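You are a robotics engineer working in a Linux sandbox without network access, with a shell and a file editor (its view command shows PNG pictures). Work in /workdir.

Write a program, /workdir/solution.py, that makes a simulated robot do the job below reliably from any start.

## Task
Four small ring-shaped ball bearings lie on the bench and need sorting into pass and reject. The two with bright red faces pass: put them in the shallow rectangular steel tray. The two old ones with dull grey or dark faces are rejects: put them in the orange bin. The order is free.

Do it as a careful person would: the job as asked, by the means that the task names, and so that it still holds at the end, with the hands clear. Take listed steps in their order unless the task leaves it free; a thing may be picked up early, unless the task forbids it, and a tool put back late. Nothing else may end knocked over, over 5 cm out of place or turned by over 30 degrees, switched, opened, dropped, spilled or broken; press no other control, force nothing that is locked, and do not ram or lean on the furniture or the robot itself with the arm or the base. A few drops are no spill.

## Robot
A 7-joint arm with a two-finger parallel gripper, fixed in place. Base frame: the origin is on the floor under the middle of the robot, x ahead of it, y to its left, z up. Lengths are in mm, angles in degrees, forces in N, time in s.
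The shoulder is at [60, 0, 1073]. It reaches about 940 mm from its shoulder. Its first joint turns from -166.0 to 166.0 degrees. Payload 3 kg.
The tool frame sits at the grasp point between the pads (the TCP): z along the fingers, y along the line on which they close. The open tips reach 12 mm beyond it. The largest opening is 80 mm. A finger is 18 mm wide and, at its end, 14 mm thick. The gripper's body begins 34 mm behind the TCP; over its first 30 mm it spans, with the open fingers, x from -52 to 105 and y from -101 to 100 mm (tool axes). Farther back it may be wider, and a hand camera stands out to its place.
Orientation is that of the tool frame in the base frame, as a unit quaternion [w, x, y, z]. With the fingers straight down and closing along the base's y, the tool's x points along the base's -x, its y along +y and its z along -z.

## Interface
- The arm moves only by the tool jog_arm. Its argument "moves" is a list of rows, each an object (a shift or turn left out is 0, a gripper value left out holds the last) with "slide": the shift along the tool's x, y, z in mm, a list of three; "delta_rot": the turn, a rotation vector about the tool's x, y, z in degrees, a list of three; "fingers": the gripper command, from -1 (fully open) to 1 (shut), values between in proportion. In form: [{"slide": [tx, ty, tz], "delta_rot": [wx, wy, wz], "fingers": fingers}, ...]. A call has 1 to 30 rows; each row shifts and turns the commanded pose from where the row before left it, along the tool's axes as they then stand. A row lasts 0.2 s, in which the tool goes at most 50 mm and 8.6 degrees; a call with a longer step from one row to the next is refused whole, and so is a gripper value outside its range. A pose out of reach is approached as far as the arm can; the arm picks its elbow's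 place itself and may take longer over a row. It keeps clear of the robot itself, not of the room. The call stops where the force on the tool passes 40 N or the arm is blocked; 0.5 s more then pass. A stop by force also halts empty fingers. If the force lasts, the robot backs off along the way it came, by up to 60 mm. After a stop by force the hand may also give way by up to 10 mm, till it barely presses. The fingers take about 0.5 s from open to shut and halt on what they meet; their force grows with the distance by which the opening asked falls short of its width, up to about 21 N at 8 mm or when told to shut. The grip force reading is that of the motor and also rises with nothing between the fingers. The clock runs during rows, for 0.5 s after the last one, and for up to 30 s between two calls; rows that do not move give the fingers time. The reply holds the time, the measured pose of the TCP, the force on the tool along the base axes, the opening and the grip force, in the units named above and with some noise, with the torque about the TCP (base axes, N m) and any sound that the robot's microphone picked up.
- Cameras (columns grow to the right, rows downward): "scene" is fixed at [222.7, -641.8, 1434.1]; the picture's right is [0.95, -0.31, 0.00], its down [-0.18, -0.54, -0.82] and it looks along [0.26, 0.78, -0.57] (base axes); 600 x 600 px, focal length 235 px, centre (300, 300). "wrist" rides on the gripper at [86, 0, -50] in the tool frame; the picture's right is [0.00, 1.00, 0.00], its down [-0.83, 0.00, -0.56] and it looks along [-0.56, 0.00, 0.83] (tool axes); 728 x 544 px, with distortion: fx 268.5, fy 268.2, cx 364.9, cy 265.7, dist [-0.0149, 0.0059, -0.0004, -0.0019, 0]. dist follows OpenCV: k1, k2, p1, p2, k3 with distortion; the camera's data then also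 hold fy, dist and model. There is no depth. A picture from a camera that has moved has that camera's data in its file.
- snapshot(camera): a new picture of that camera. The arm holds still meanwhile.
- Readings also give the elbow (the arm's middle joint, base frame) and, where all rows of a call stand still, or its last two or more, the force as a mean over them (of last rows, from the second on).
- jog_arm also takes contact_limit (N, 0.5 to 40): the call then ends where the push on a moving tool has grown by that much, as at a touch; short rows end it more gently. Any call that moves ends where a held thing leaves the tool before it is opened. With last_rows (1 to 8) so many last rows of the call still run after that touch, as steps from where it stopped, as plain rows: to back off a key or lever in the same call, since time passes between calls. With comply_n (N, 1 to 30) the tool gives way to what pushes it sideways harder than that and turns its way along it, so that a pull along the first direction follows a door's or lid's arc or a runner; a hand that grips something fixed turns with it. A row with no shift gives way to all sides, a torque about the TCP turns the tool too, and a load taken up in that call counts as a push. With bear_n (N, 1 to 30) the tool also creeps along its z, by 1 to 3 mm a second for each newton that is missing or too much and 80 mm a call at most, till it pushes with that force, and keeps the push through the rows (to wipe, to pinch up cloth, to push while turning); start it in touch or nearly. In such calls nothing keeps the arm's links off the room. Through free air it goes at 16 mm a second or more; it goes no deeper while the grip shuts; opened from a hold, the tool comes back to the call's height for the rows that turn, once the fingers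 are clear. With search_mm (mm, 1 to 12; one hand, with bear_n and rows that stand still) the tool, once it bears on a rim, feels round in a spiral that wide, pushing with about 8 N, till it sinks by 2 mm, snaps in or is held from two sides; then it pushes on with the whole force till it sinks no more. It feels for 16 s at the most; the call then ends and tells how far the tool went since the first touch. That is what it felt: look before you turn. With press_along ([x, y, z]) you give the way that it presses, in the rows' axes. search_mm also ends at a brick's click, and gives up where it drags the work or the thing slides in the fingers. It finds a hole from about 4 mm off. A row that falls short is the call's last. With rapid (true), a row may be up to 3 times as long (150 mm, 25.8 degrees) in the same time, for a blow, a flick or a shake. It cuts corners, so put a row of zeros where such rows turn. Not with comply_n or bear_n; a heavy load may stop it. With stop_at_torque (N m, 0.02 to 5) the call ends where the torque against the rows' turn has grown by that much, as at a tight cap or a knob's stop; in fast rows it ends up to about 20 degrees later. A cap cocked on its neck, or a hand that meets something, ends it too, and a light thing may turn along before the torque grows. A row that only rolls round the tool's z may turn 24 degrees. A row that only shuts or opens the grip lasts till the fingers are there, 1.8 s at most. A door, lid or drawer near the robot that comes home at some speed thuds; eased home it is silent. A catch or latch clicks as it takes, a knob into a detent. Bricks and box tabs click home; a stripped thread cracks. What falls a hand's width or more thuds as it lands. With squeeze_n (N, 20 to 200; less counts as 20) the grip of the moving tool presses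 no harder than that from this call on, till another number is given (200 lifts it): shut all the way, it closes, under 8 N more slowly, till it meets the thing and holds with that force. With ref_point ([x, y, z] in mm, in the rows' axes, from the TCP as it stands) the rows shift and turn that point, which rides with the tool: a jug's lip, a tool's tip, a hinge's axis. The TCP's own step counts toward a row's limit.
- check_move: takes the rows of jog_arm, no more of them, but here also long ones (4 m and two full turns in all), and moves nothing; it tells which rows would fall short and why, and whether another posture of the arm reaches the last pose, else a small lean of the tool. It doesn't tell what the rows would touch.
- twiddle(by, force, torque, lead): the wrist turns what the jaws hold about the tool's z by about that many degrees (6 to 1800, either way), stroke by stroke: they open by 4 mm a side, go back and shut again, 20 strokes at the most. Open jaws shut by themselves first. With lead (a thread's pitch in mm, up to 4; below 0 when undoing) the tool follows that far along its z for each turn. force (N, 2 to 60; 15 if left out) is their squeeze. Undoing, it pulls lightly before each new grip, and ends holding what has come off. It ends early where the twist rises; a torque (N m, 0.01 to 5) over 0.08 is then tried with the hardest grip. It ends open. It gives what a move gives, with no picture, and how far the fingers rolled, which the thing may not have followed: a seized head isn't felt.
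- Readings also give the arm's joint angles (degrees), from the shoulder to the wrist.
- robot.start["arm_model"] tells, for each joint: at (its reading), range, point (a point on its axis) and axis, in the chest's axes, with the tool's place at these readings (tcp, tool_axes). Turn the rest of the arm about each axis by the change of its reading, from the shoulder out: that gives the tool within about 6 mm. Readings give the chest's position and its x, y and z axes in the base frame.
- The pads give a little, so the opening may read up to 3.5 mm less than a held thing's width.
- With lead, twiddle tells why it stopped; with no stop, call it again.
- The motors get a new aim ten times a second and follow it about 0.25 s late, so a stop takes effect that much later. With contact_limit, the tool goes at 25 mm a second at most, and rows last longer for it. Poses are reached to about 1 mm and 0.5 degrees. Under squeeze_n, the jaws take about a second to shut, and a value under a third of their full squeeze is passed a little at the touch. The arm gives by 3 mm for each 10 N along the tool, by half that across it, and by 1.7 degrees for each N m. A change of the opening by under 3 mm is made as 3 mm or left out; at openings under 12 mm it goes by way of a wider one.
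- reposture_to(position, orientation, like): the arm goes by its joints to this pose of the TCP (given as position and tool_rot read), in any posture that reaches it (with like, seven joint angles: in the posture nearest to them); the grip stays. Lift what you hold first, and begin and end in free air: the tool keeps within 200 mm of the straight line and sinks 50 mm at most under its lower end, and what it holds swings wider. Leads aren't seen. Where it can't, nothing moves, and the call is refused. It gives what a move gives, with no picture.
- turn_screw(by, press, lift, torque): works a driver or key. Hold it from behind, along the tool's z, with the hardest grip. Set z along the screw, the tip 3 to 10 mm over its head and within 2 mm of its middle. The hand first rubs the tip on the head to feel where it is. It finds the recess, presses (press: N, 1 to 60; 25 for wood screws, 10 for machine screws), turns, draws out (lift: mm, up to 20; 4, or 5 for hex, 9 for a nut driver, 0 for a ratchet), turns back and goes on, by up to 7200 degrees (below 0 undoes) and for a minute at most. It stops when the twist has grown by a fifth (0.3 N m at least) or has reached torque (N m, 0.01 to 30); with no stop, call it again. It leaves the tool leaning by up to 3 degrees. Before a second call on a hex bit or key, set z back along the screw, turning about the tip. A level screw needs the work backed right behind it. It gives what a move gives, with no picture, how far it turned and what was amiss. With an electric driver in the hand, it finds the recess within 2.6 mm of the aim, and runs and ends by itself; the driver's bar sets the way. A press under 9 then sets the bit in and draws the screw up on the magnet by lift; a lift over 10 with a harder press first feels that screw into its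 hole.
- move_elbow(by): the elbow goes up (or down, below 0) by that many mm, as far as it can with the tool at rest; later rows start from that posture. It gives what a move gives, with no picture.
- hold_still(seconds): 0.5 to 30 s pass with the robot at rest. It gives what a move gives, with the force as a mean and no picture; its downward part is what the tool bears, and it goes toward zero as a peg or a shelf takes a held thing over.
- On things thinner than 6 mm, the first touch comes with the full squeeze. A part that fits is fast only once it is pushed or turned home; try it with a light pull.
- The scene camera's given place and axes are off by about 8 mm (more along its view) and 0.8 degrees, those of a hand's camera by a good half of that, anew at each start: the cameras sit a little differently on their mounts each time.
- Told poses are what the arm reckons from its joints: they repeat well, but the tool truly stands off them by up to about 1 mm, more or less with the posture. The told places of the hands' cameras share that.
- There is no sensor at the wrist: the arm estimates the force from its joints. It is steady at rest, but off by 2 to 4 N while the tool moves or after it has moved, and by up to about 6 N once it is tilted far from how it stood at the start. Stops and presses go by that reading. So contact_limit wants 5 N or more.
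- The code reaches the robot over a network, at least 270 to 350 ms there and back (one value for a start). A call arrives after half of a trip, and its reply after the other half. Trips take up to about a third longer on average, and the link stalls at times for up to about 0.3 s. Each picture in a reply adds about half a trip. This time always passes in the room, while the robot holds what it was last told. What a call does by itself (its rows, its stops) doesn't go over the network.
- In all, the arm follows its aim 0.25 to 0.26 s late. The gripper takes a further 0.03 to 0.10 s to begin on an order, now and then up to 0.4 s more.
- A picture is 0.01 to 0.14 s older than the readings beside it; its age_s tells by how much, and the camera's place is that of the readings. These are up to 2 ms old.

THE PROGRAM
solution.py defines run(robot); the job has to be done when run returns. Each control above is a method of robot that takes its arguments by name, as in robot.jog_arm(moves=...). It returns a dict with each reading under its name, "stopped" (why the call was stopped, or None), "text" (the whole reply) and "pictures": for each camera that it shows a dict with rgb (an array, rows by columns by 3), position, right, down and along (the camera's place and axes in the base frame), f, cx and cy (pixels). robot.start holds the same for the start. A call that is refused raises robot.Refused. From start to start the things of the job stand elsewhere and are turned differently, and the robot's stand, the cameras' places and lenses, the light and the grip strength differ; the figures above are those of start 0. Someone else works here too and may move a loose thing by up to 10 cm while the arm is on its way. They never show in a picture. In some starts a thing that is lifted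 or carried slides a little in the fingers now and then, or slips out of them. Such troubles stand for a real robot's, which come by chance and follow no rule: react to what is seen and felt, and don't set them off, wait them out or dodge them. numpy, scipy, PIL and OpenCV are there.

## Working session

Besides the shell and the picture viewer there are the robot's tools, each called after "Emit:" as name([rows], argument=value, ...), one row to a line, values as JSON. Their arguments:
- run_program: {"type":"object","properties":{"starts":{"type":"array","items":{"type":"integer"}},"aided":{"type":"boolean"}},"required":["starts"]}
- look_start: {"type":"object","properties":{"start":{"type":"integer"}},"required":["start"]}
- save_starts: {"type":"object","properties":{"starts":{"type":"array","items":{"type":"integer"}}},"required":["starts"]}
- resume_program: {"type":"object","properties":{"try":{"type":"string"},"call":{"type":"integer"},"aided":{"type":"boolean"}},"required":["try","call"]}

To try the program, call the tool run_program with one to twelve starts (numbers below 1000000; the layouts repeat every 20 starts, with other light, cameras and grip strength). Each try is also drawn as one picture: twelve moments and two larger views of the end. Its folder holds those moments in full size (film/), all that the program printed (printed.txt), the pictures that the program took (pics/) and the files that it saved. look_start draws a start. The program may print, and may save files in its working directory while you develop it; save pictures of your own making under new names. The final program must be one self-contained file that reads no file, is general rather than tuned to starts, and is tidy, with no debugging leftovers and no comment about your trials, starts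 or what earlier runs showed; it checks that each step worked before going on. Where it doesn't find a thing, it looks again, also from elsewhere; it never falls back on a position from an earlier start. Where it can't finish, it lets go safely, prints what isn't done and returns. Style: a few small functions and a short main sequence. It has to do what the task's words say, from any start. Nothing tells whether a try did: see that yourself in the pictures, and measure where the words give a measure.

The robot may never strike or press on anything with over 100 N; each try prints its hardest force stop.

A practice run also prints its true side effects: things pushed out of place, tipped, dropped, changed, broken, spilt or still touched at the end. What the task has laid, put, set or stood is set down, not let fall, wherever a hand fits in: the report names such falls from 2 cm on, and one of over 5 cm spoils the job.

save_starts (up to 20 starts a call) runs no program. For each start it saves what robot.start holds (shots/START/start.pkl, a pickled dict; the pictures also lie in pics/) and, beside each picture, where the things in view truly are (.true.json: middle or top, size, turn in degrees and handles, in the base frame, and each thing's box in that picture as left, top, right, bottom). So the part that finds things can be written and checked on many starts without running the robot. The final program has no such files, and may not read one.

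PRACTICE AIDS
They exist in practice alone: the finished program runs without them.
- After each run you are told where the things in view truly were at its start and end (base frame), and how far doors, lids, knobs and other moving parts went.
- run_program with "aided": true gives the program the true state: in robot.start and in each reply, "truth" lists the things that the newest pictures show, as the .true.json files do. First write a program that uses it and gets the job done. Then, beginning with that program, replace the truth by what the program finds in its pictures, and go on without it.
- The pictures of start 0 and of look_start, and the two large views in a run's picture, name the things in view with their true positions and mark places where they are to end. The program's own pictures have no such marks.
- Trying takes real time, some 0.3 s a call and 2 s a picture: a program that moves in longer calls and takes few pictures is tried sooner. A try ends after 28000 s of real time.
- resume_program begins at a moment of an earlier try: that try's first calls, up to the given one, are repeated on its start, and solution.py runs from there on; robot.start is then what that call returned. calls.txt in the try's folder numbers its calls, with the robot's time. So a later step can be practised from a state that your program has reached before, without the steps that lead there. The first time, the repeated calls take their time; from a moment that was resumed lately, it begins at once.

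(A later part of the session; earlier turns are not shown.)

```bash
cd /workdir; ls runs | tail -8; cat runs/028_start34/log.txt | head -150
```

```text
025_start28
025_start34
026_start29
027_start29
028_start117
028_start28
028_start30
028_start34
20 p0 face 75 ->  P(175,435,1249.7 tw-0 l0 r450) q[ 74 -19   0 112   0  86   0]
22 p2 find_top  -> True 889.1(356,472)
27 p4 find_top  -> True 891.2(390,454)
52 p10 inspect (390,454) ->  t46(322,457) b50(208,569) b46(333,587) t40(147,603) X70(462,472,123)
52 p10 survey  -> True 881.7 [-0.3 -1.3 11.1 -0.5 -0.  -0.2] t46(322,457) b50(208,569) b46(333,587) t40(147,603) X70(462,472,123)
57 p12 inspect (400,450) 0 ->  t46(322,457) b50(208,569) b46(333,587) t42(148,603) X70(462,472,123)
62 p14 inspect (500,600) 0 ->  b46(333,588) t46(322,457) b50(208,569) t42(148,603) X70(462,472,123)
69 p16 inspect (400,300) 0 ->  t46(323,455) b50(208,568) b46(333,585) t42(148,603) X70(462,472,123)
76 p18 inspect (200,750) 0 ->  t46(323,455) b50(208,568) b46(333,585) t42(148,603) X70(462,472,123) X22(79,761,160)
84 p20 inspect (462,472) ->  t46(323,457) b46(333,587) b50(208,568) t42(148,603) X70(461,472,123) X22(79,761,160)
91 p22 inspect (79,761) ->  t46(323,457) b46(333,587) b50(208,568) t42(148,603) X70(461,472,123) X22(78,761,160)
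98 p24 inspect (208,568) ->  t46(320,457) b52(206,569) b46(331,587) t40(146,603) X70(461,472,123) X22(78,761,160)
101 p25 glance (206,569) 13.5 105.6 0 ->  b52(206,570) b46(330,588) t40(146,603) t46(320,457) X70(461,472,123) X22(78,761,160)
110 p25 lower P(206,570,899.2 tw30 l0 r588) -> -0.8 P(206,568,898.4 tw30 l-0 r587)[0.3, 0.8, 1.3] q[ 85  20  -9 119   5  40 -33]
112 p25 grip 0 ->  50.1
112 p25 pick  b50(208,568) -> True 
117 p26 glance (461,472) 70 49.6 -20 ->  b48(333,588) t40(146,603) t46(320,457) X70(461,473,123) X22(78,761,160)
130 p26 lower P(476,449,917.7 tw22 l0 r612) 8 -> -1.2 P(476,449,916.5 tw23 l-0 r612)[-1.7, -1.0, 1.0] q[ 66  23 -20 112  11  45 -30]
138 p28 inspect (461,473) ->  b52(477,450) t46(323,457) b46(333,587) t40(146,603) X70(462,472,123) X22(78,761,160)
144 p30 inspect (323,457) ->  b50(478,450) t46(322,456) b46(333,586) t40(147,602) X70(461,472,123) X22(78,761,160)
147 p31 glance (322,456) 13.5 50.2 0 ->  t46(321,457) b46(332,586) b50(478,450) t40(147,602) X70(461,472,123) X22(78,761,160)
158 p31 lower P(321,457,896.7 tw-10 l0 r526) -> -0.7 P(320,457,896.0 tw-10 l0 r525)[0.6, 2.2, 1.3] q[ 79  12 -19 132   7  36   4]
160 p31 grip 0 ->  44.7
160 p31 pick  t46(323,457) -> True 
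161 p31 move P(320,457,949.0 tw-10 l0 r525) -> False P(320,457,949.6 tw-10 l0 r526) stopped in row 2: the held thing left the tool; the commanded pose is [-1.5, 0.5, 0.3]
161 p32 glance (78,761) 22 88.6 -20 ->  t46(320,457) b46(332,586) b50(478,450) t40(147,602) X70(461,472,123) X22(78,761,160)
167 p34 inspect (320,457) ->  b50(478,450) t46(321,458) b46(332,586) t40(147,603) X70(461,473,124) X22(78,761,160)
172 p36 inspect (321,458) ->  b50(478,450) t46(321,457) b46(332,586) t40(147,602) X70(461,472,124) X22(78,761,160)
175 p37 glance (321,457) 13.5 50.3 0 ->  t46(321,458) b46(331,586) b50(478,450) t40(147,602) X70(461,472,124) X22(78,761,160)
186 p37 lower P(321,458,896.7 tw-10 l0 r527) -> 0.8 P(321,457,897.5 tw-10 l0 r527)[-0.7, 1.7, 0.4] q[ 77  12 -17 131   6  36   5]
188 p37 grip 0 ->  44.0
188 p37 pick  t46(321,458) -> True 
193 p38 glance (78,761) 22 88.6 -20 ->  b46(331,586) b50(478,450) t40(147,602) X70(461,472,124) X22(77,761,159)
206 p38 lower P(103,752,900.5 tw32 l0 r753) 8 -> 4.0 P(103,752,904.5 tw32 l-0 r753)[-2.4, 0.5, 1.8] q[ 85  47   1  71  -1  60 -31]
214 p40 inspect (77,761) ->  t46(102,753) b46(331,586) b50(478,450) t40(147,602) X70(461,472,124) X22(79,761,160)
221 p42 inspect (331,586) ->  b50(478,449) b46(332,587) t40(146,604) t46(102,753) X70(461,472,124) X22(79,761,160)
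225 p43 glance (332,587) 13.5 -4.8 0 ->  b46(332,588) b50(478,449) t40(146,604) t46(102,753) X70(461,472,124) X22(79,761,160)
235 p43 lower P(332,588,899.2 tw-70 l0 r648) -> 0.1 P(332,588,899.3 tw-70 l0 r648)[0.3, 0.5, 2.7] q[ 81  30 -18 104  12  47  62]
237 p43 grip 0 ->  45.1
237 p43 pick  b46(331,586) -> True 
239 p43 move P(332,588,998.5 tw-70 l0 r648) -> False P(332,588,982.9 tw-70 l0 r648) stopped in row 4: the held thing left the tool; the commanded pose is [-1.0, 2.1, 0.1]
239 p44 glance (461,472) 70 49.6 -20 ->  b48(331,588) b50(478,449) t40(146,604) t46(102,753) X70(461,472,124) X22(79,761,160)
246 p46 inspect (332,588) ->  b50(478,449) b46(332,587) t40(147,604) t46(102,753) X70(461,473,124) X22(79,761,160)
251 p48 inspect (332,587) ->  b50(478,449) b46(332,587) t40(147,604) t46(102,753) X70(462,472,124) X22(79,761,160)
255 p49 glance (332,587) 13.5 -4.9 0 ->  b46(332,588) b50(478,449) t40(147,604) t46(102,753) X70(462,472,124) X22(79,761,160)
266 p49 lower P(332,588,899.2 tw-70 l0 r647) -> -0.4 P(332,588,898.8 tw-70 l-0 r648)[-0.2, 1.0, -0.1] q[ 81  30 -17 104  11  47  62]
268 p49 grip 0 ->  45.1
268 p49 pick  b46(332,587) -> True 
272 p49 move P(459,469,1064.1 tw0 l-20 r616) -> False P(460,468,1064.7 tw0 l-20 r616) stopped in row 9: the held thing left the tool; the commanded pose is [1.6, -1.2, -0.3]
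272 p50 glance (462,472) 70 49.6 -20 ->  b50(481,476) t40(147,604) t46(102,753) X70(461,472,123) X22(79,761,160)
279 p52 inspect (461,472) ->  b50(476,469) t40(147,604) t46(102,753) X70(462,472,123) X22(79,761,160)
284 p54 inspect (450,450) 0 ->  b50(477,470) t40(148,603) t46(102,753) X70(462,472,123) X22(79,761,160)
290 p56 inspect (550,600) 0 ->  b50(477,470) t40(148,603) t46(102,753) X70(462,472,123) X22(79,761,160)
296 p58 inspect (400,350) 0 ->  b48(479,475) t40(148,601) t46(102,753) X70(462,472,123) X22(79,761,160)
304 p60 inspect (200,750) 0 ->  t46(102,753) b48(479,475) t40(148,601) X70(462,472,123) X22(80,761,160)
315 p62 inspect (750,300) 0 ->  t46(102,753) b48(479,475) t40(148,601) X70(462,472,123) X22(80,761,160)
326 p64 inspect (150,550) 0 ->  b48(493,465) t40(145,603) t46(102,753) X70(462,472,123) X22(80,761,160)
333 p66 inspect (300,350) 0 ->  t40(147,601) b48(493,465) t46(102,753) X70(462,472,123) X22(80,761,160)
342 p68 inspect (650,200) 0 ->  t40(147,601) b48(493,465) t46(102,753) X70(462,472,123) X22(80,761,160)
349 p70 inspect (700,600) 0 ->  t40(147,601) b48(493,465) t46(102,753) X70(462,472,123) X22(80,761,160)
358 p72 inspect (50,700) 0 ->  t42(143,605) t46(102,753) b48(493,465) X70(462,472,123) X22(78,762,160)
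364 p74 inspect (-0,900) 0 ->  t42(143,605) t46(102,753) b48(493,465) X70(462,472,123) X22(78,762,160)
371 p74 move P(488,436,1133.1 tw-66 l12 r610) -> True P(489,436,1128.8 tw-66 l12 r612) None[-0.8, 1.7, 0.5]
374 p76 inspect (450,450) -70 ->  b50(477,468) t42(143,605) t46(102,753) X70(461,472,123) X22(78,762,160)
380 p78 inspect (300,550) -70 ->  b50(477,468) t42(143,605) t46(102,753) X70(461,472,123) X22(78,762,160)
388 p79 move P(724,376,1135.9 tw-71 l3 r763) -> True P(701,364,1136.7 tw-71 l3 r737) None[-0.7, 0.7, 0.7]
388 p80 inspect (700,350) -70 ->  b50(477,468) t42(143,605) t46(102,753) X70(461,472,123) X22(78,762,160)
394 p81 move P(652,460,1131.7 tw-68 l12 r750) -> True P(634,445,1131.9 tw-68 l12 r726) None[-0.9, 0.5, -0.9]
394 p82 inspect (600,450) -70 ->  b50(469,468) t42(143,605) t46(102,753) X70(461,472,123) X22(78,762,160)
403 p83 move P(128,744,1133.5 tw-68 l12 r748) -> True P(126,722,1132.4 tw-68 l12 r725) None[1.3, 1.5, 0.6]
403 p84 inspect (100,700) -70 ->  t40(144,605) t46(103,752) b50(469,468) X70(461,472,123) X22(79,760,159)
410 p85 move P(341,753,1109.4 tw-78 l-24 r803) -> True P(330,724,1109.0 tw-78 l-24 r773) None[0.6, -0.4, 0.7]
410 p86 inspect (450,700) -70 ->  b50(492,448) t40(144,605) t46(103,752) b50(469,468) X70(459,476,123) X22(79,760,159)
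418 p88 inspect (144,605) ->  t40(145,603) t46(103,753) b50(492,448) b50(469,468) X70(459,476,123) X22(79,760,159)
421 p89 glance (145,603) 13.5 82.0 0 ->  t40(144,604) t46(103,753) b50(492,448) b50(469,468) X70(459,476,123) X22(79,760,159)
431 p89 lower P(144,604,896.7 tw0 l0 r610) -> -0.1 P(145,604,896.6 tw-0 l-0 r610)[0.1, 1.2, 2.0] q[ 95  24 -14 114   8  42  -5]
432 p89 grip 0 ->  38.5
432 p89 pick  t40(144,605) -> True 
436 p90 glance (79,760) 22 88.6 -20 ->  t46(102,754) b50(492,448) b50(469,468) X70(459,476,123) X22(77,762,159)
450 p90 lower P(52,774,899.8 tw28 l0 r774) 8 -> 1.4 P(51,774,901.2 tw28 l0 r774)[0.1, 0.3, 1.2] q[ 94  53  -5  61   4  65 -30]
459 p92 inspect (77,762) ->  t46(102,753) b50(492,448) b50(469,468) X70(459,476,123) X22(78,761,160)
464 p94 inspect (50,800) 0 ->  t46(102,753) t40(51,775) b50(492,448) b50(469,468) X70(459,476,123) X22(77,761,159)
473 p96 inspect (459,476) ->  b50(476,469) t46(102,753) t40(51,775) X70(462,472,123) X22(77,761,159)
481 p98 inspect (77,761) ->  t46(102,753) t42(51,776) b50(476,469) X70(462,472,123) X22(78,762,160)
490 p100 inspect (400,450) 0 ->  b48(480,471) t46(102,753) t42(51,776) X70(462,473,123) X22(78,762,160)
497 p102 inspect (500,600) 0 ->  b50(476,465) t46(102,753) t42(51,776) X70(462,473,123) X22(78,762,160)
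504 p104 inspect (350,350) 0 ->  b48(482,475) t46(102,753) t42(51,776) X70(462,473,123) X22(78,762,160)
513 p106 inspect (150,750) 0 ->  t46(102,753) t40(51,776) b48(482,475) X70(462,473,123) X22(79,761,159)
526 p108 inspect (650,200) 0 ->  t46(102,753) t40(51,776) b48(482,475) X70(462,473,123) X22(79,761,159)
532 p110 inspect (750,400) 0 ->  t46(102,753) t40(51,776) b48(482,475) X70(462,473,123) X22(79,761,159)
543 p112 inspect (100,550) 0 ->  t46(102,753) t40(51,776) b48(482,475) X70(462,473,123) X22(79,761,159)
554 p114 inspect (550,100) 0 ->  t46(102,753) t40(51,776) b48(482,475) X70(462,473,123) X22(79,761,159)
565 p116 inspect (400,850) 0 ->  t46(102,753) t40(51,776) b48(482,475) X70(462,473,123) X22(79,761,159)
574 p118 inspect (-50,900) 0 ->  t46(102,753) t40(51,776) b48(482,475) X70(462,473,123) X22(79,761,159)
585 p120 inspect (400,450) -70 ->  b48(480,468) t46(102,753) t40(51,776) X70(462,472,123) X22(79,761,159)
592 p122 inspect (250,550) -70 ->  b48(480,468) t46(102,753) t40(51,776) X70(462,472,123) X22(79,761,159)
601 p124 inspect (600,350) -70 ->  b48(480,468) t46(102,753) t40(51,776) X70(462,472,123) X22(79,761,159)
611 p125 move P(75,747,1133.1 tw-68 l12 r747) -> True P(74,724,1133.9 tw-68 l12 r725) None[0.2, 0.3, -0.2]
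611 p126 inspect (50,700) -70 ->  t46(102,752) t40(51,775) b48(480,468) X70(462,472,123) X22(78,760,159)
622 p128 inspect (550,450) -70 ->  b50(472,468) t46(102,752) t40(51,775) X70(462,472,123) X22(78,760,159)
631 p129 move P(265,790,1094.8 tw-80 l-30 r816) -> True P(256,754,1095.0 tw-80 l-30 r779) None[1.2, 0.5, 1.4]
631 p130 inspect (400,750) -70 ->  b50(472,468) t46(102,752) t40(51,775) X70(462,472,123) X22(78,760,159)
643 p132 inspect (700,200) -70 ->  b50(472,468) t46(102,752) t40(51,775) X70(462,472,123) X22(78,760,159)
651 p132 move P(416,736,1095.5 tw-79 l-30 r818) -> True P(401,702,1095.9 tw-79 l-30 r781) None[2.1, 0.4, 1.1]
654 p133 move P(410,736,1095.9 tw-80 l-30 r815) -> True P(394,704,1095.9 tw-80 l-30 r779) None[1.5, 0.8, 1.2]
654 p134 inspect (550,700) -70 ->  b50(489,446) t46(102,752) t40(51,775) X70(460,476,123) X22(78,760,159)
660 p134 move P(113,832,1095.5 tw-79 l-30 r834) -> True P(110,779,1096.1 tw-79 l-30 r781) None[0.8, 0.6, 1.8]
663 p135 move P(106,814,1096.1 tw-80 l-30 r815) -> True P(104,778,1096.0 tw-79 l-30 r779) None[0.0, 0.8, 2.1]
663 p136 inspect (250,850) -70 ->  b50(489,446) t46(102,752) t40(51,775) X70(460,476,123) X22(78,760,159)
667 p136 move P(16,817,1095.5 tw-79 l-30 r818) -> True P(17,778,1095.7 tw-79 l-30 r780) None[-0.4, 0.5, 0.7]
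670 p137 move P(9,812,1095.7 tw-80 l-30 r814) -> True P(12,777,1095.8 tw-80 l-30 r779) None[-1.0, 1.3, 1.1]
670 p138 inspect (150,850) -70 ->  t46(105,753) t42(53,775) b50(489,446) X70(460,476,123) X22(78,761,160)
680 p138 move P(745,540,1095.5 tw-79 l-30 r872) -> True P(674,485,1096.0 tw-79 l-30 r782) None[0.6, 0.7, 2.1]
683 p139 move P(697,511,1096.0 tw-79 l-30 r817) -> True P(668,488,1096.7 tw-79 l-30 r780) None[0.3, 0.6, 1.5]
683 p140 inspect (850,450) -70 ->  t46(105,753) t42(53,775) b50(489,446) X70(460,476,123) X22(78,761,160)
694 p141 move P(-33,749,1129.6 tw-68 l11 r755) -> True P(-29,721,1129.7 tw-68 l12 r727) None[0.2, -0.4, -0.1]
694 p142 inspect (-50,700) -70 ->  t46(103,752) t42(52,774) b50(489,446) X70(460,476,123) X22(78,761,160)
712 p143 move P(798,28,1135.9 tw-68 l12 r739) -> True P(783,27,1135.8 tw-68 l12 r724) None[1.8, -0.6, -0.1]
712 p144 inspect (750,50) -70 ->  t46(103,752) t42(52,774) b50(489,446) X70(460,476,123) X22(78,761,160)
723 p146 inspect (400,450) 70 ->  b50(477,470) t46(103,752) t42(52,774) X70(461,472,123) X22(78,761,160)
731 p148 inspect (550,300) 70 ->  b50(477,470) t46(103,752) t42(52,774) X70(461,472,123) X22(78,761,160)
742 p150 inspect (250,650) 70 ->  t46(102,753) b50(477,470) t42(52,774) X70(461,472,123) X22(78,761,160)
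749 p152 inspect (350,600) 70 ->  t46(102,753) b50(477,470) t42(52,774) X70(461,472,123) X22(78,761,160)
760 p154 inspect (600,200) 70 ->  t46(102,753) b50(477,470) t42(52,774) X70(461,472,123) X22(78,761,160)
765 p154 move P(710,475,1095.5 tw79 l-30 r805) -> True P(689,460,1095.5 tw79 l-30 r780) None[-1.2, 1.3, 2.4]
768 p156 inspect (650,600) 70 ->  t46(102,753) b50(477,470) t42(52,774) X70(464,472,123) X22(78,761,160)
779 p158 inspect (50,800) 70 ->  t46(100,752) t40(49,774) b50(477,470) X70(464,472,123) X22(79,762,159)
789 p160 inspect (600,450) 70 ->  b50(467,471) t46(100,752) t40(49,774) X70(463,472,123) X22(79,762,159)
798 p162 inspect (550,100) 70 ->  b50(467,471) t46(100,752) t40(49,774) X70(463,472,123) X22(79,762,159)
810 p164 inspect (150,800) 70 ->  t46(99,752) t40(48,775) b50(467,471) X70(463,472,123) X22(81,762,159)
821 p164 move P(867,263,1095.5 tw79 l-30 r848) -> True P(803,242,1095.3 tw79 l-30 r781) None[-0.1, 2.6, 0.3]
824 p166 inspect (850,400) 70 ->  t46(99,752) t40(48,775) b50(467,471) X70(463,472,123) X22(81,762,159)
839 p168 inspect (-100,750) 70 ->  t46(99,752) t40(48,775) b50(467,471) X70(463,472,123) X22(81,762,159)
```

```bash
cd /workdir; cat -n dev/sol.py | sed -n 1,360p
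```

```text
     1	"""Sorts four ball bearings: the red ones into the steel tray, the old ones into the orange bin.
     2	
     3	Lengths are in mm, angles in degrees. Places on the bench are complex numbers, x + iy.
     4	"""
     5	from collections import namedtuple
     6	from contextlib import suppress
     7	from itertools import combinations, pairwise, product
     8	
     9	import cv2
    10	import numpy as np
    11	from scipy.ndimage import gaussian_filter, map_coordinates
    12	from scipy.optimize import least_squares, minimize
    13	from scipy.spatial.transform import Rotation
    14	
    15	Pose = namedtuple('Pose', 'xy z yaw lean')  # of the TCP; a lean below 0 lowers the camera's side
    16	Bearing = namedtuple('Bearing', 'xy diameter home')
    17	Box = namedtuple('Box', 'xy yaw size')
    18	Load = namedtuple('Load', 'bearing grasp centre')  # a held bearing; its centre is in the tool frame
    19	
    20	BOX_SIZES = {'tray': (150, 100, 22), 'bin': (170, 100, 70)}
    21	BOX_FLOOR, BEARING_HEIGHT = 3.0, 13.5
    22	GRASP_PLAY, RELEASE_PLAY = 14, 6  # by how much the fingers open wider than a bearing
    23	TIP_GAP = {'tray': 3, 'bin': 5.5}  # under the fingertips; a bearing held higher hangs deeper into the bin
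    24	MARGINS = (2, 4, 6, 10, 14)  # by which obstacles are widened
    25	GLARE = 195  # a face brighter than this may have lost its colour
    26	
    27	SHOULDER, SHOULDER_Z, REACH = 60 + 0j, 1073, 920
    28	CAMERA, GAZE = np.array([86, 0, -50]), 18  # the camera's place, and its clearest line of sight off the tool's z
    29	HAND = [  # blocks (x, y, z ranges) in the tool frame: body, motor, camera, its bracket, wrist
    30	    ((-20, 20), (-102, 102), (-50, -34)), ((-27, 27), (-102, 102), (-70, -50)),
    31	    ((-33, 33), (-102, 102), (-148, -70)), ((-52, -30), (-15, 15), (-80, -43)),
    32	    ((88, 96), (-14, 14), (-81, -49)), ((72, 107), (-14, 14), (-81, -58)),
    33	    ((30, 78), (-14, 14), (-95, -68)), ((-45, 45), (-45, 45), (-160, -108))]
    34	FINGER = [(15, (0, 12)), (20, (-8, 0)), (27, (-34, -8))]  # thickness over a range of z
    35	ROUND_POST = [Pose(xy, z, 60, 0) for xy, z in (  # behind the post on the robot's stand, then over the shoulder
    36	    (-320 + 330j, 1230), (-320 + 130j, 1230), (-250 - 50j, 1350), (0j, 1350), (200 + 200j, 1350))]
    37	
    38	
    39	# ---------------------------------------------------------------- geometry and motion
    40	
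    41	def turn(angle):
    42	    return np.exp(1j * np.radians(angle))
    43	
    44	
    45	def xyz(xy, z):
    46	    return np.stack(np.broadcast_arrays(np.real(xy), np.imag(xy), z), -1).astype(float)
    47	
    48	
    49	def flat(points):
    50	    return points[..., 0] + 1j * points[..., 1]
    51	
    52	
    53	def azimuth(xy):
    54	    return np.angle(xy - SHOULDER, deg=True)
    55	
    56	
    57	def axes(yaw, lean):
    58	    return Rotation.from_euler('ZY', [yaw, 180 + lean], degrees=True).as_matrix()
    59	
    60	
    61	def grid(*ranges, step):
    62	    lines = [np.linspace(low, high, int(np.ceil((high - low) / step)) + 1) for low, high in ranges]
    63	    return np.stack(np.meshgrid(*lines), -1).reshape(-1, len(ranges))
    64	
    65	
    66	def disc(radius):
    67	    return (np.linspace(0, radius, 14)[:, None] * turn(np.arange(0, 360, 5))).ravel()
    68	
    69	
    70	def inside(xy, box, margin=0):
    71	    local = (xy - box.xy) / turn(box.yaw)
    72	    return (abs(local.real) < box.size[0] / 2 + margin) & (abs(local.imag) < box.size[1] / 2 + margin)
    73	
    74	
    75	def in_reach(pose):
    76	    """Whether the arm's wrist, 207 mm behind the TCP and 88 mm off its axis, is near enough."""
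    77	    pointing = axes(pose.yaw, pose.lean)[:, 2]
    78	    span = xyz(pose.xy - SHOULDER, pose.z - SHOULDER_Z) - 207 * pointing
    79	    across = np.linalg.norm(np.cross(span, pointing), axis=-1)
    80	    return np.hypot(span @ pointing, across - 88) < 708
    81	
    82	
    83	def route(start, goal, step=28):
    84	    """Poses on an arc round the shoulder, drawn in where they would be out of reach."""
    85	    a, b = (np.array([abs(p.xy - SHOULDER), azimuth(p.xy), p.z, p.yaw, p.lean]) for p in (start, goal))
    86	    length = np.linalg.norm((b - a)[:3] * [1, np.radians(max(a[0], b[0])), 1])
    87	    poses = []
    88	    for radius, angle, *rest in np.linspace(a, b, int(max(length / step, np.linalg.norm((b - a)[3:]) / 7)) + 2):
    89	        choices = Pose(SHOULDER + (radius - np.arange(300)) * turn(angle), *rest)
    90	        poses.append(choices._replace(xy=choices.xy[in_reach(choices).argmax()]))
    91	    return poses[1:]
    92	
    93	
    94	class Arm:
    95	    def __init__(self, robot):
    96	        self.robot, self.state, self.fingers = robot, robot.start, -1.0
    97	
    98	    @property
    99	    def frame(self):
   100	        rotation = Rotation.from_quat(self.state['tool_rot'], scalar_first=True)
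   101	        return np.array(self.state['position']), rotation.as_matrix()
   102	
   103	    @property
   104	    def pose(self):
   105	        position, R = self.frame
   106	        twist = np.degrees(np.arctan2(-R[0, 1], R[1, 1])) - azimuth(flat(position))
   107	        yaw = azimuth(flat(position)) + (twist + 135) % 360 - 135
   108	        return Pose(flat(position), position[2], yaw, np.degrees(np.arcsin(R[2, 0])))
   109	
   110	    @property
   111	    def holding(self):
   112	        return self.fingers == 1 and self.state['width'] > 20
   113	
   114	    def rows(self, poses):
   115	        frames = [self.frame] + [(xyz(pose.xy, pose.z), axes(pose.yaw, pose.lean)) for pose in poses]
   116	        return [{'slide': (R.T @ (next_position - position)).tolist(), 'fingers': self.fingers,
   117	                 'delta_rot': Rotation.from_matrix(R.T @ next_R).as_rotvec(degrees=True).tolist()}
   118	                for (position, R), (next_position, next_R) in pairwise(frames)]
   119	
   120	    def follow(self, poses, **options):
   121	        """Goes through the poses; False if the robot was stopped or fell short."""
   122	        for first in range(0, len(poses), 30):
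   123	            part = poses[first:first + 30]
   124	            try:
   125	                self.state = self.robot.jog_arm(moves=self.rows(part), **options)
   126	            except self.robot.Refused:
   127	                return False
   128	            if self.state['stopped'] or np.linalg.norm(self.frame[0] - xyz(part[-1].xy, part[-1].z)) > 8:
   129	                return False
   130	        return True
   131	
   132	    def move(self, goal, step=28, **options):
   133	        return self.follow(route(self.pose, goal, step), **options)
   134	
   135	    def rise(self, by):
   136	        return self.move(self.pose._replace(z=self.pose.z + by))
   137	
   138	    def lower(self, pose, beyond=0):
   139	        """Goes gently down to the pose, or beyond it, unless it touches first; how far above the pose it ends."""
   140	        if self.move(pose._replace(z=pose.z + 18), 5, contact_limit=9):
   141	            self.move(pose._replace(z=pose.z - beyond), 1.2, contact_limit=6)
   142	        return self.pose.z - pose.z
   143	
   144	    def face(self, heading):
   145	        """Holds the hand high out that way, elbow up. A forearm that lies behind the post is threaded round it."""
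   146	        goal = Pose(SHOULDER + 450 * turn(heading), 1250, heading, 0)
   147	        if self.robot.check_move(moves=self.rows(route(self.pose, goal)[:30])).get('would fall short'):
   148	            self.follow([Pose(*(p + share * (q - p) for p, q in zip(a, b)))
   149	                         for a, b in pairwise([self.pose] + ROUND_POST) for share in np.arange(1, 13) / 12])
   150	        self.move(goal)
   151	        with suppress(self.robot.Refused):
   152	            self.state = self.robot.reposture_to(position=self.state['position'], orientation=self.state['tool_rot'],
   153	                                                 like=[float(heading), -20, 0, 115, 0, 85, 0])
   154	
   155	    def grip(self, opening):
   156	        self.fingers = float(np.clip(1 - opening / 40, -1, 1))
   157	        self.state = self.robot.jog_arm(moves=[{'fingers': self.fingers}])
   158	
   159	    def picture(self):
   160	        return self.robot.snapshot(camera='wrist')['pictures']['wrist']
   161	
   162	
   163	# ---------------------------------------------------------------- vision
   164	
   165	class View:
   166	    """A picture of the hand's camera; mount is that camera's shift and turn from its told place."""
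   167	
   168	    def __init__(self, picture, mount):
   169	        self.K = np.array([[picture['f'], 0, picture['cx']], [0, picture['fy'], picture['cy']], [0, 0, 1]])
   170	        self.rgb = cv2.undistort(picture['rgb'], self.K, np.array(picture['dist']))
   171	        self.told = np.array(picture['position']), np.c_[picture['right'], picture['down'], picture['along']]
   172	        self.remount(mount)
   173	
   174	    def remount(self, mount):
   175	        place, R = self.told
   176	        self.place, self.R = place + R @ mount[:3], R @ Rotation.from_rotvec(mount[3:], degrees=True).as_matrix()
   177	
   178	    def project(self, xy, z):
   179	        ray = (xyz(xy, z) - self.place) @ self.R @ self.K.T
   180	        return flat(ray) / np.maximum(ray[..., 2], 1e-3)
   181	
   182	    def on_plane(self, pixels, z):
   183	        rays = xyz(pixels, 1) @ np.linalg.inv(self.K).T @ self.R.T
   184	        return flat(self.place) + flat(rays) * (z - self.place[2]) / rays[..., 2]
   185	
   186	    def sight(self, points):
   187	        """Where points fall in a coarse depth image (outside it: on its last row or column), and how far they are."""
   188	        pixel = np.floor(xyz(self.project(flat(points), points[:, 2]), 0) / 3).clip(-1, [244, 165, 0]).astype(int)
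   189	        return (pixel[:, 1], pixel[:, 0]), np.linalg.norm(points - self.place, axis=1)
   190	
   191	    def covers(self, xy, z):
   192	        """Whether these places are near and in the part of the picture that the hand leaves free."""
   193	        pixel = self.project(xy, z)
   194	        near = np.linalg.norm(xyz(xy, z) - self.place, axis=-1) < 470
   195	        return near & (abs(pixel.real - 364) < 360) & (abs(pixel.imag - 168) < 164)
   196	
   197	    def from_above(self, centre, z, half, step=1.0):
   198	        """The plane at height z as seen from straight above, and the place of each of its pixels."""
   199	        line = np.arange(-half, half + step, step)
   200	        places = centre + line + 1j * line[:, None]
   201	        pixels = self.project(places, z).astype(np.complex64)
   202	        return cv2.remap(self.rgb.astype(np.float32), pixels.real, pixels.imag, cv2.INTER_LINEAR), places
   203	
   204	
   205	def stereo(left, right):
   206	    """Points in space from two views that lie side by side."""
   207	    base = right.place - left.place
   208	    x = base / np.linalg.norm(base)
   209	    y = np.cross(left.R[:, 2], x)
   210	    y /= np.linalg.norm(y)
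   211	    R, K = np.c_[x, y, np.cross(x, y)], left.K
   212	    pair = [cv2.warpPerspective(view.rgb, K @ R.T @ view.R @ np.linalg.inv(K), (728, 490)) for view in (left, right)]
   213	    matcher = cv2.StereoSGBM_create(0, 96, 5, P1=200, P2=1600, disp12MaxDiff=1, uniquenessRatio=12,
   214	                                    speckleWindowSize=120, speckleRange=1, mode=cv2.STEREO_SGBM_MODE_HH)
   215	    disparity = matcher.compute(*(cv2.cvtColor(image, cv2.COLOR_RGB2GRAY) for image in pair)) / 16
   216	    row, column = np.nonzero(disparity > 10)
   217	    depth = K[0, 0] * np.linalg.norm(base) / disparity[row, column]
   218	    return left.place + xyz(column + 1j * row, 1) @ np.linalg.inv(K).T @ R.T * depth[:, None]
   219	
   220	
   221	def commonest(heights, low, high):
   222	    counts, edges = np.histogram(heights, np.arange(low, high, 4))
   223	    if counts.max() < 100:
   224	        return (low + high) / 2
   225	    return np.median(heights[abs(heights - edges[counts.argmax()] - 2) < 8])
   226	
   227	
   228	def shared_marks(a, b, centre, level):
   229	    """The pixels at which two views show the same marks on the bench."""
   230	    def marks(view):
   231	        rgb, places = view.from_above(centre, level, 300)
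   232	        grey = np.log(rgb.mean(2) + 20)
   233	        return np.tanh(15 * (cv2.GaussianBlur(grey, (0, 0), 1) - cv2.GaussianBlur(grey, (0, 0), 5))), places
   234	
   235	    (marks_a, places), (marks_b, _), pairs = marks(a), marks(b), np.empty((0, 2))
   236	    shared = cv2.erode(np.uint8(a.covers(places, level) & b.covers(places, level)), np.ones((51, 51)))
   237	    for i, j in product(range(60, 541, 24), repeat=2):
   238	        if shared[i, j]:
   239	            patch, area = marks_a[i - 25:i + 26, j - 25:j + 26], marks_b[i - 60:i + 61, j - 60:j + 61]
   240	            _, match, _, (dx, dy) = cv2.minMaxLoc(cv2.matchTemplate(area, patch, cv2.TM_CCOEFF_NORMED))
   241	            if match > 0.6:
   242	                pairs = np.vstack([pairs, [places[i, j], places[i + dy - 35, j + dx - 35]]])
   243	    return a.project(pairs[:, 0], level), b.project(pairs[:, 1], level)
   244	
   245	
   246	def calibrate(views, centre, level):
   247	    """The camera's mount and the bench's height that make the bench's marks agree between the views."""
   248	    ties = [(a, b, *shared_marks(a, b, centre, level)) for a, b in combinations(views, 2)]
   249	
   250	    def misfit(mount, z):
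   251	        for view in views:
   252	            view.remount(mount)
   253	        return np.concatenate([b.project(a.on_plane(in_a, z), z) - in_b for a, b, in_a, in_b in ties])
   254	
   255	    def weighted(unknowns):
   256	        gaps = weights * misfit(unknowns[:6], unknowns[6])
   257	        return np.r_[gaps.real, gaps.imag, unknowns[:3] / 4, unknowns[3:6] / 0.4, (unknowns[6] - level) / 20]
   258	
   259	    unknowns = np.r_[np.zeros(6), level]
   260	    for tolerance in (16, 8, 4, 2, 2, 1.5, 1.5, 1.5):
   261	        weights = 0.5 / (1 + abs(misfit(unknowns[:6], unknowns[6]) / tolerance) ** 2)
   262	        unknowns = least_squares(weighted, unknowns).x
   263	    return unknowns[:6], unknowns[6]
   264	
   265	
   266	def edge_field(rgb):
   267	    """Per pixel, the direction across its edge with the angle doubled, about 1 long where the edge is clear."""
   268	    image = np.log((rgb + 20) / (310 - rgb))  # stretches both shadow and glare
   269	    slope = cv2.Sobel(image, -1, 1, 0) + 1j * cv2.Sobel(image, -1, 0, 1)
   270	    return (slope ** 2).mean(2) / ((abs(slope) ** 2).mean(2) + 0.1)
   271	
   272	
   273	def agreement(field, template):
   274	    return sum(cv2.filter2D(part(field), -1, part(template), borderType=0) for part in (np.real, np.imag))
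   275	
   276	
   277	def climb(score, start):
   278	    options = {'initial_simplex': np.vstack([start, start + 1.5 * np.eye(len(start))]), 'xatol': 0.1}
   279	    return minimize(lambda p: -score(p), start, method='Nelder-Mead', options=options).x
   280	
   281	
   282	def fit_bearing(view, xy, z):
   283	    """The bearing near xy, known by a bright outer ring round an even face; None if unclear or something else."""
   284	    def unroll(image, shift):  # rows are directions, columns half millimetres of radius
   285	        return cv2.warpPolar(image, (60, 48), tuple(72 + 2 * shift), 60, cv2.INTER_LINEAR)
   286	
   287	    rgb, _ = view.from_above(xy, z, 36, 0.5)
   288	    grey = np.log(rgb[..., 1] + 20)
   289	    shift = climb(lambda s: (np.diff(unroll(grey, s))[:, 12:].clip(-0.06, 0.06).mean(0) ** 2).sum(), np.zeros(2))
   290	    rings = unroll(grey, shift)
   291	    face, ridge = rings[:, 26:32], 2 * rings[:, 34:52] - rings[:, 28:46] - rings[:, 40:58]
   292	    outer = np.median(ridge, 0).argmax()
   293	    if np.percentile(ridge[:, outer], 25) - np.median(abs(face - np.median(face, 0))) < 0.12:
   294	        return None
   295	    red, green, _ = np.median(unroll(rgb, shift)[:, 26:32], (0, 1))
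   296	    if red > min(green + 42, 1.7 * green + 10):
   297	        return Bearing(xy + flat(shift), 38.5 + outer, 'tray')
   298	    return Bearing(xy + flat(shift), 38.5 + outer, 'bin') if red < GLARE else None
   299	
   300	
   301	def find_bearings(view, centre, level):
   302	    z = level + BEARING_HEIGHT
   303	    rgb, places = view.from_above(centre, z, 350)
   304	    offset = np.arange(-27, 28) + 1j * np.arange(-27, 28)[:, None] + 1e-6
   305	    rings = offset ** 2 / abs(offset) ** 3 * (abs(abs(offset) - 16) < 11)
   306	    votes = agreement(edge_field(rgb), rings / abs(rings).sum())
   307	    peaks = places[(votes > 0.3) & (votes == cv2.dilate(votes, np.ones((35, 35))))]
   308	    return [bearing for xy in peaks[view.covers(peaks, z)] if (bearing := fit_bearing(view, xy, z))]
   309	
   310	
   311	def rim(size, yaw):
   312	    """Points along the four sides of a box's rim, and for each side the value of its edge field."""
   313	    a, b, along = size[0] / 2 - 1, size[1] / 2 - 1, np.linspace(-0.9, 0.9, 60)
   314	    sides = np.array([a + 1j * b * along, -a + 1j * b * along, a * along + 1j * b, a * along - 1j * b])
   315	    return sides * turn(yaw), np.array([[1], [1], [-1], [-1]]) * turn(2 * yaw)
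   316	
   317	
   318	def fit_box(view, box, z):
   319	    """The box moved onto the rim that shows near it; None if there is no such rim."""
   320	    field = gaussian_filter(edge_field(view.from_above(box.xy, z, 110)[0]), 1)
   321	
   322	    def support(fit):
   323	        sides, edges = rim(box.size, fit[2])
   324	        found = map_coordinates(field, [sides.imag + fit[1] + 110, sides.real + fit[0] + 110], order=1)
   325	        return (found / edges).real.mean()
   326	
   327	    fit = climb(support, np.array([0.0, 0.0, box.yaw]))
   328	    if support(fit) > 0.67 and view.covers(box.xy + rim(box.size, box.yaw)[0], z).mean() > 0.75:
   329	        return Box(box.xy + flat(fit), fit[2], box.size)
   330	    return None
   331	
   332	
   333	def find_box(view, centre, level, name):
   334	    """The tray or the bin, known by its colour and its rim; None if it isn't in view."""
   335	    size = BOX_SIZES[name]
   336	    z = level + size[2]
   337	    rgb, places = view.from_above(centre, z, 350, 2)
   338	    orange = cv2.blur(np.float32((rgb[..., 0] > 1.5 * rgb[..., 1]) & (rgb[..., 1] > 1.3 * rgb[..., 2])), (35, 35))
   339	    allowed = view.covers(places, z) & (abs(places - SHOULDER) < REACH) & ((orange > 0.5) == (name == 'bin'))
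   340	    if not allowed.any():
   341	        return None
   342	    field, guesses = edge_field(rgb), []
   343	    for yaw in range(0, 180, 3):
   344	        (sides, edges), template = rim(size, yaw), np.zeros((101, 101), complex)
   345	        np.add.at(template, (np.int32(sides.imag / 2 + 50.5), np.int32(sides.real / 2 + 50.5)), edges)
   346	        votes = agreement(field, template)[allowed]
   347	        guesses.append((votes.max(), yaw, votes.argmax()))
   348	    _, yaw, index = max(guesses)
   349	    return fit_box(view, Box(places[allowed][index], yaw, size), z)
   350	
   351	
   352	# ---------------------------------------------------------------- the hand among obstacles
   353	
   354	def cell(xy):
   355	    """Index into a height map of 2 mm cells round the robot."""
   356	    return np.int32(np.imag(xy) / 2 + 600.5).clip(0, 1200), np.int32(np.real(xy) / 2 + 600.5).clip(0, 1200)
   357	
   358	
   359	def underside(opening, lean, load):
   360	    """The lowest points of the hand and its load at yaw 0: places and heights from the TCP."""
```

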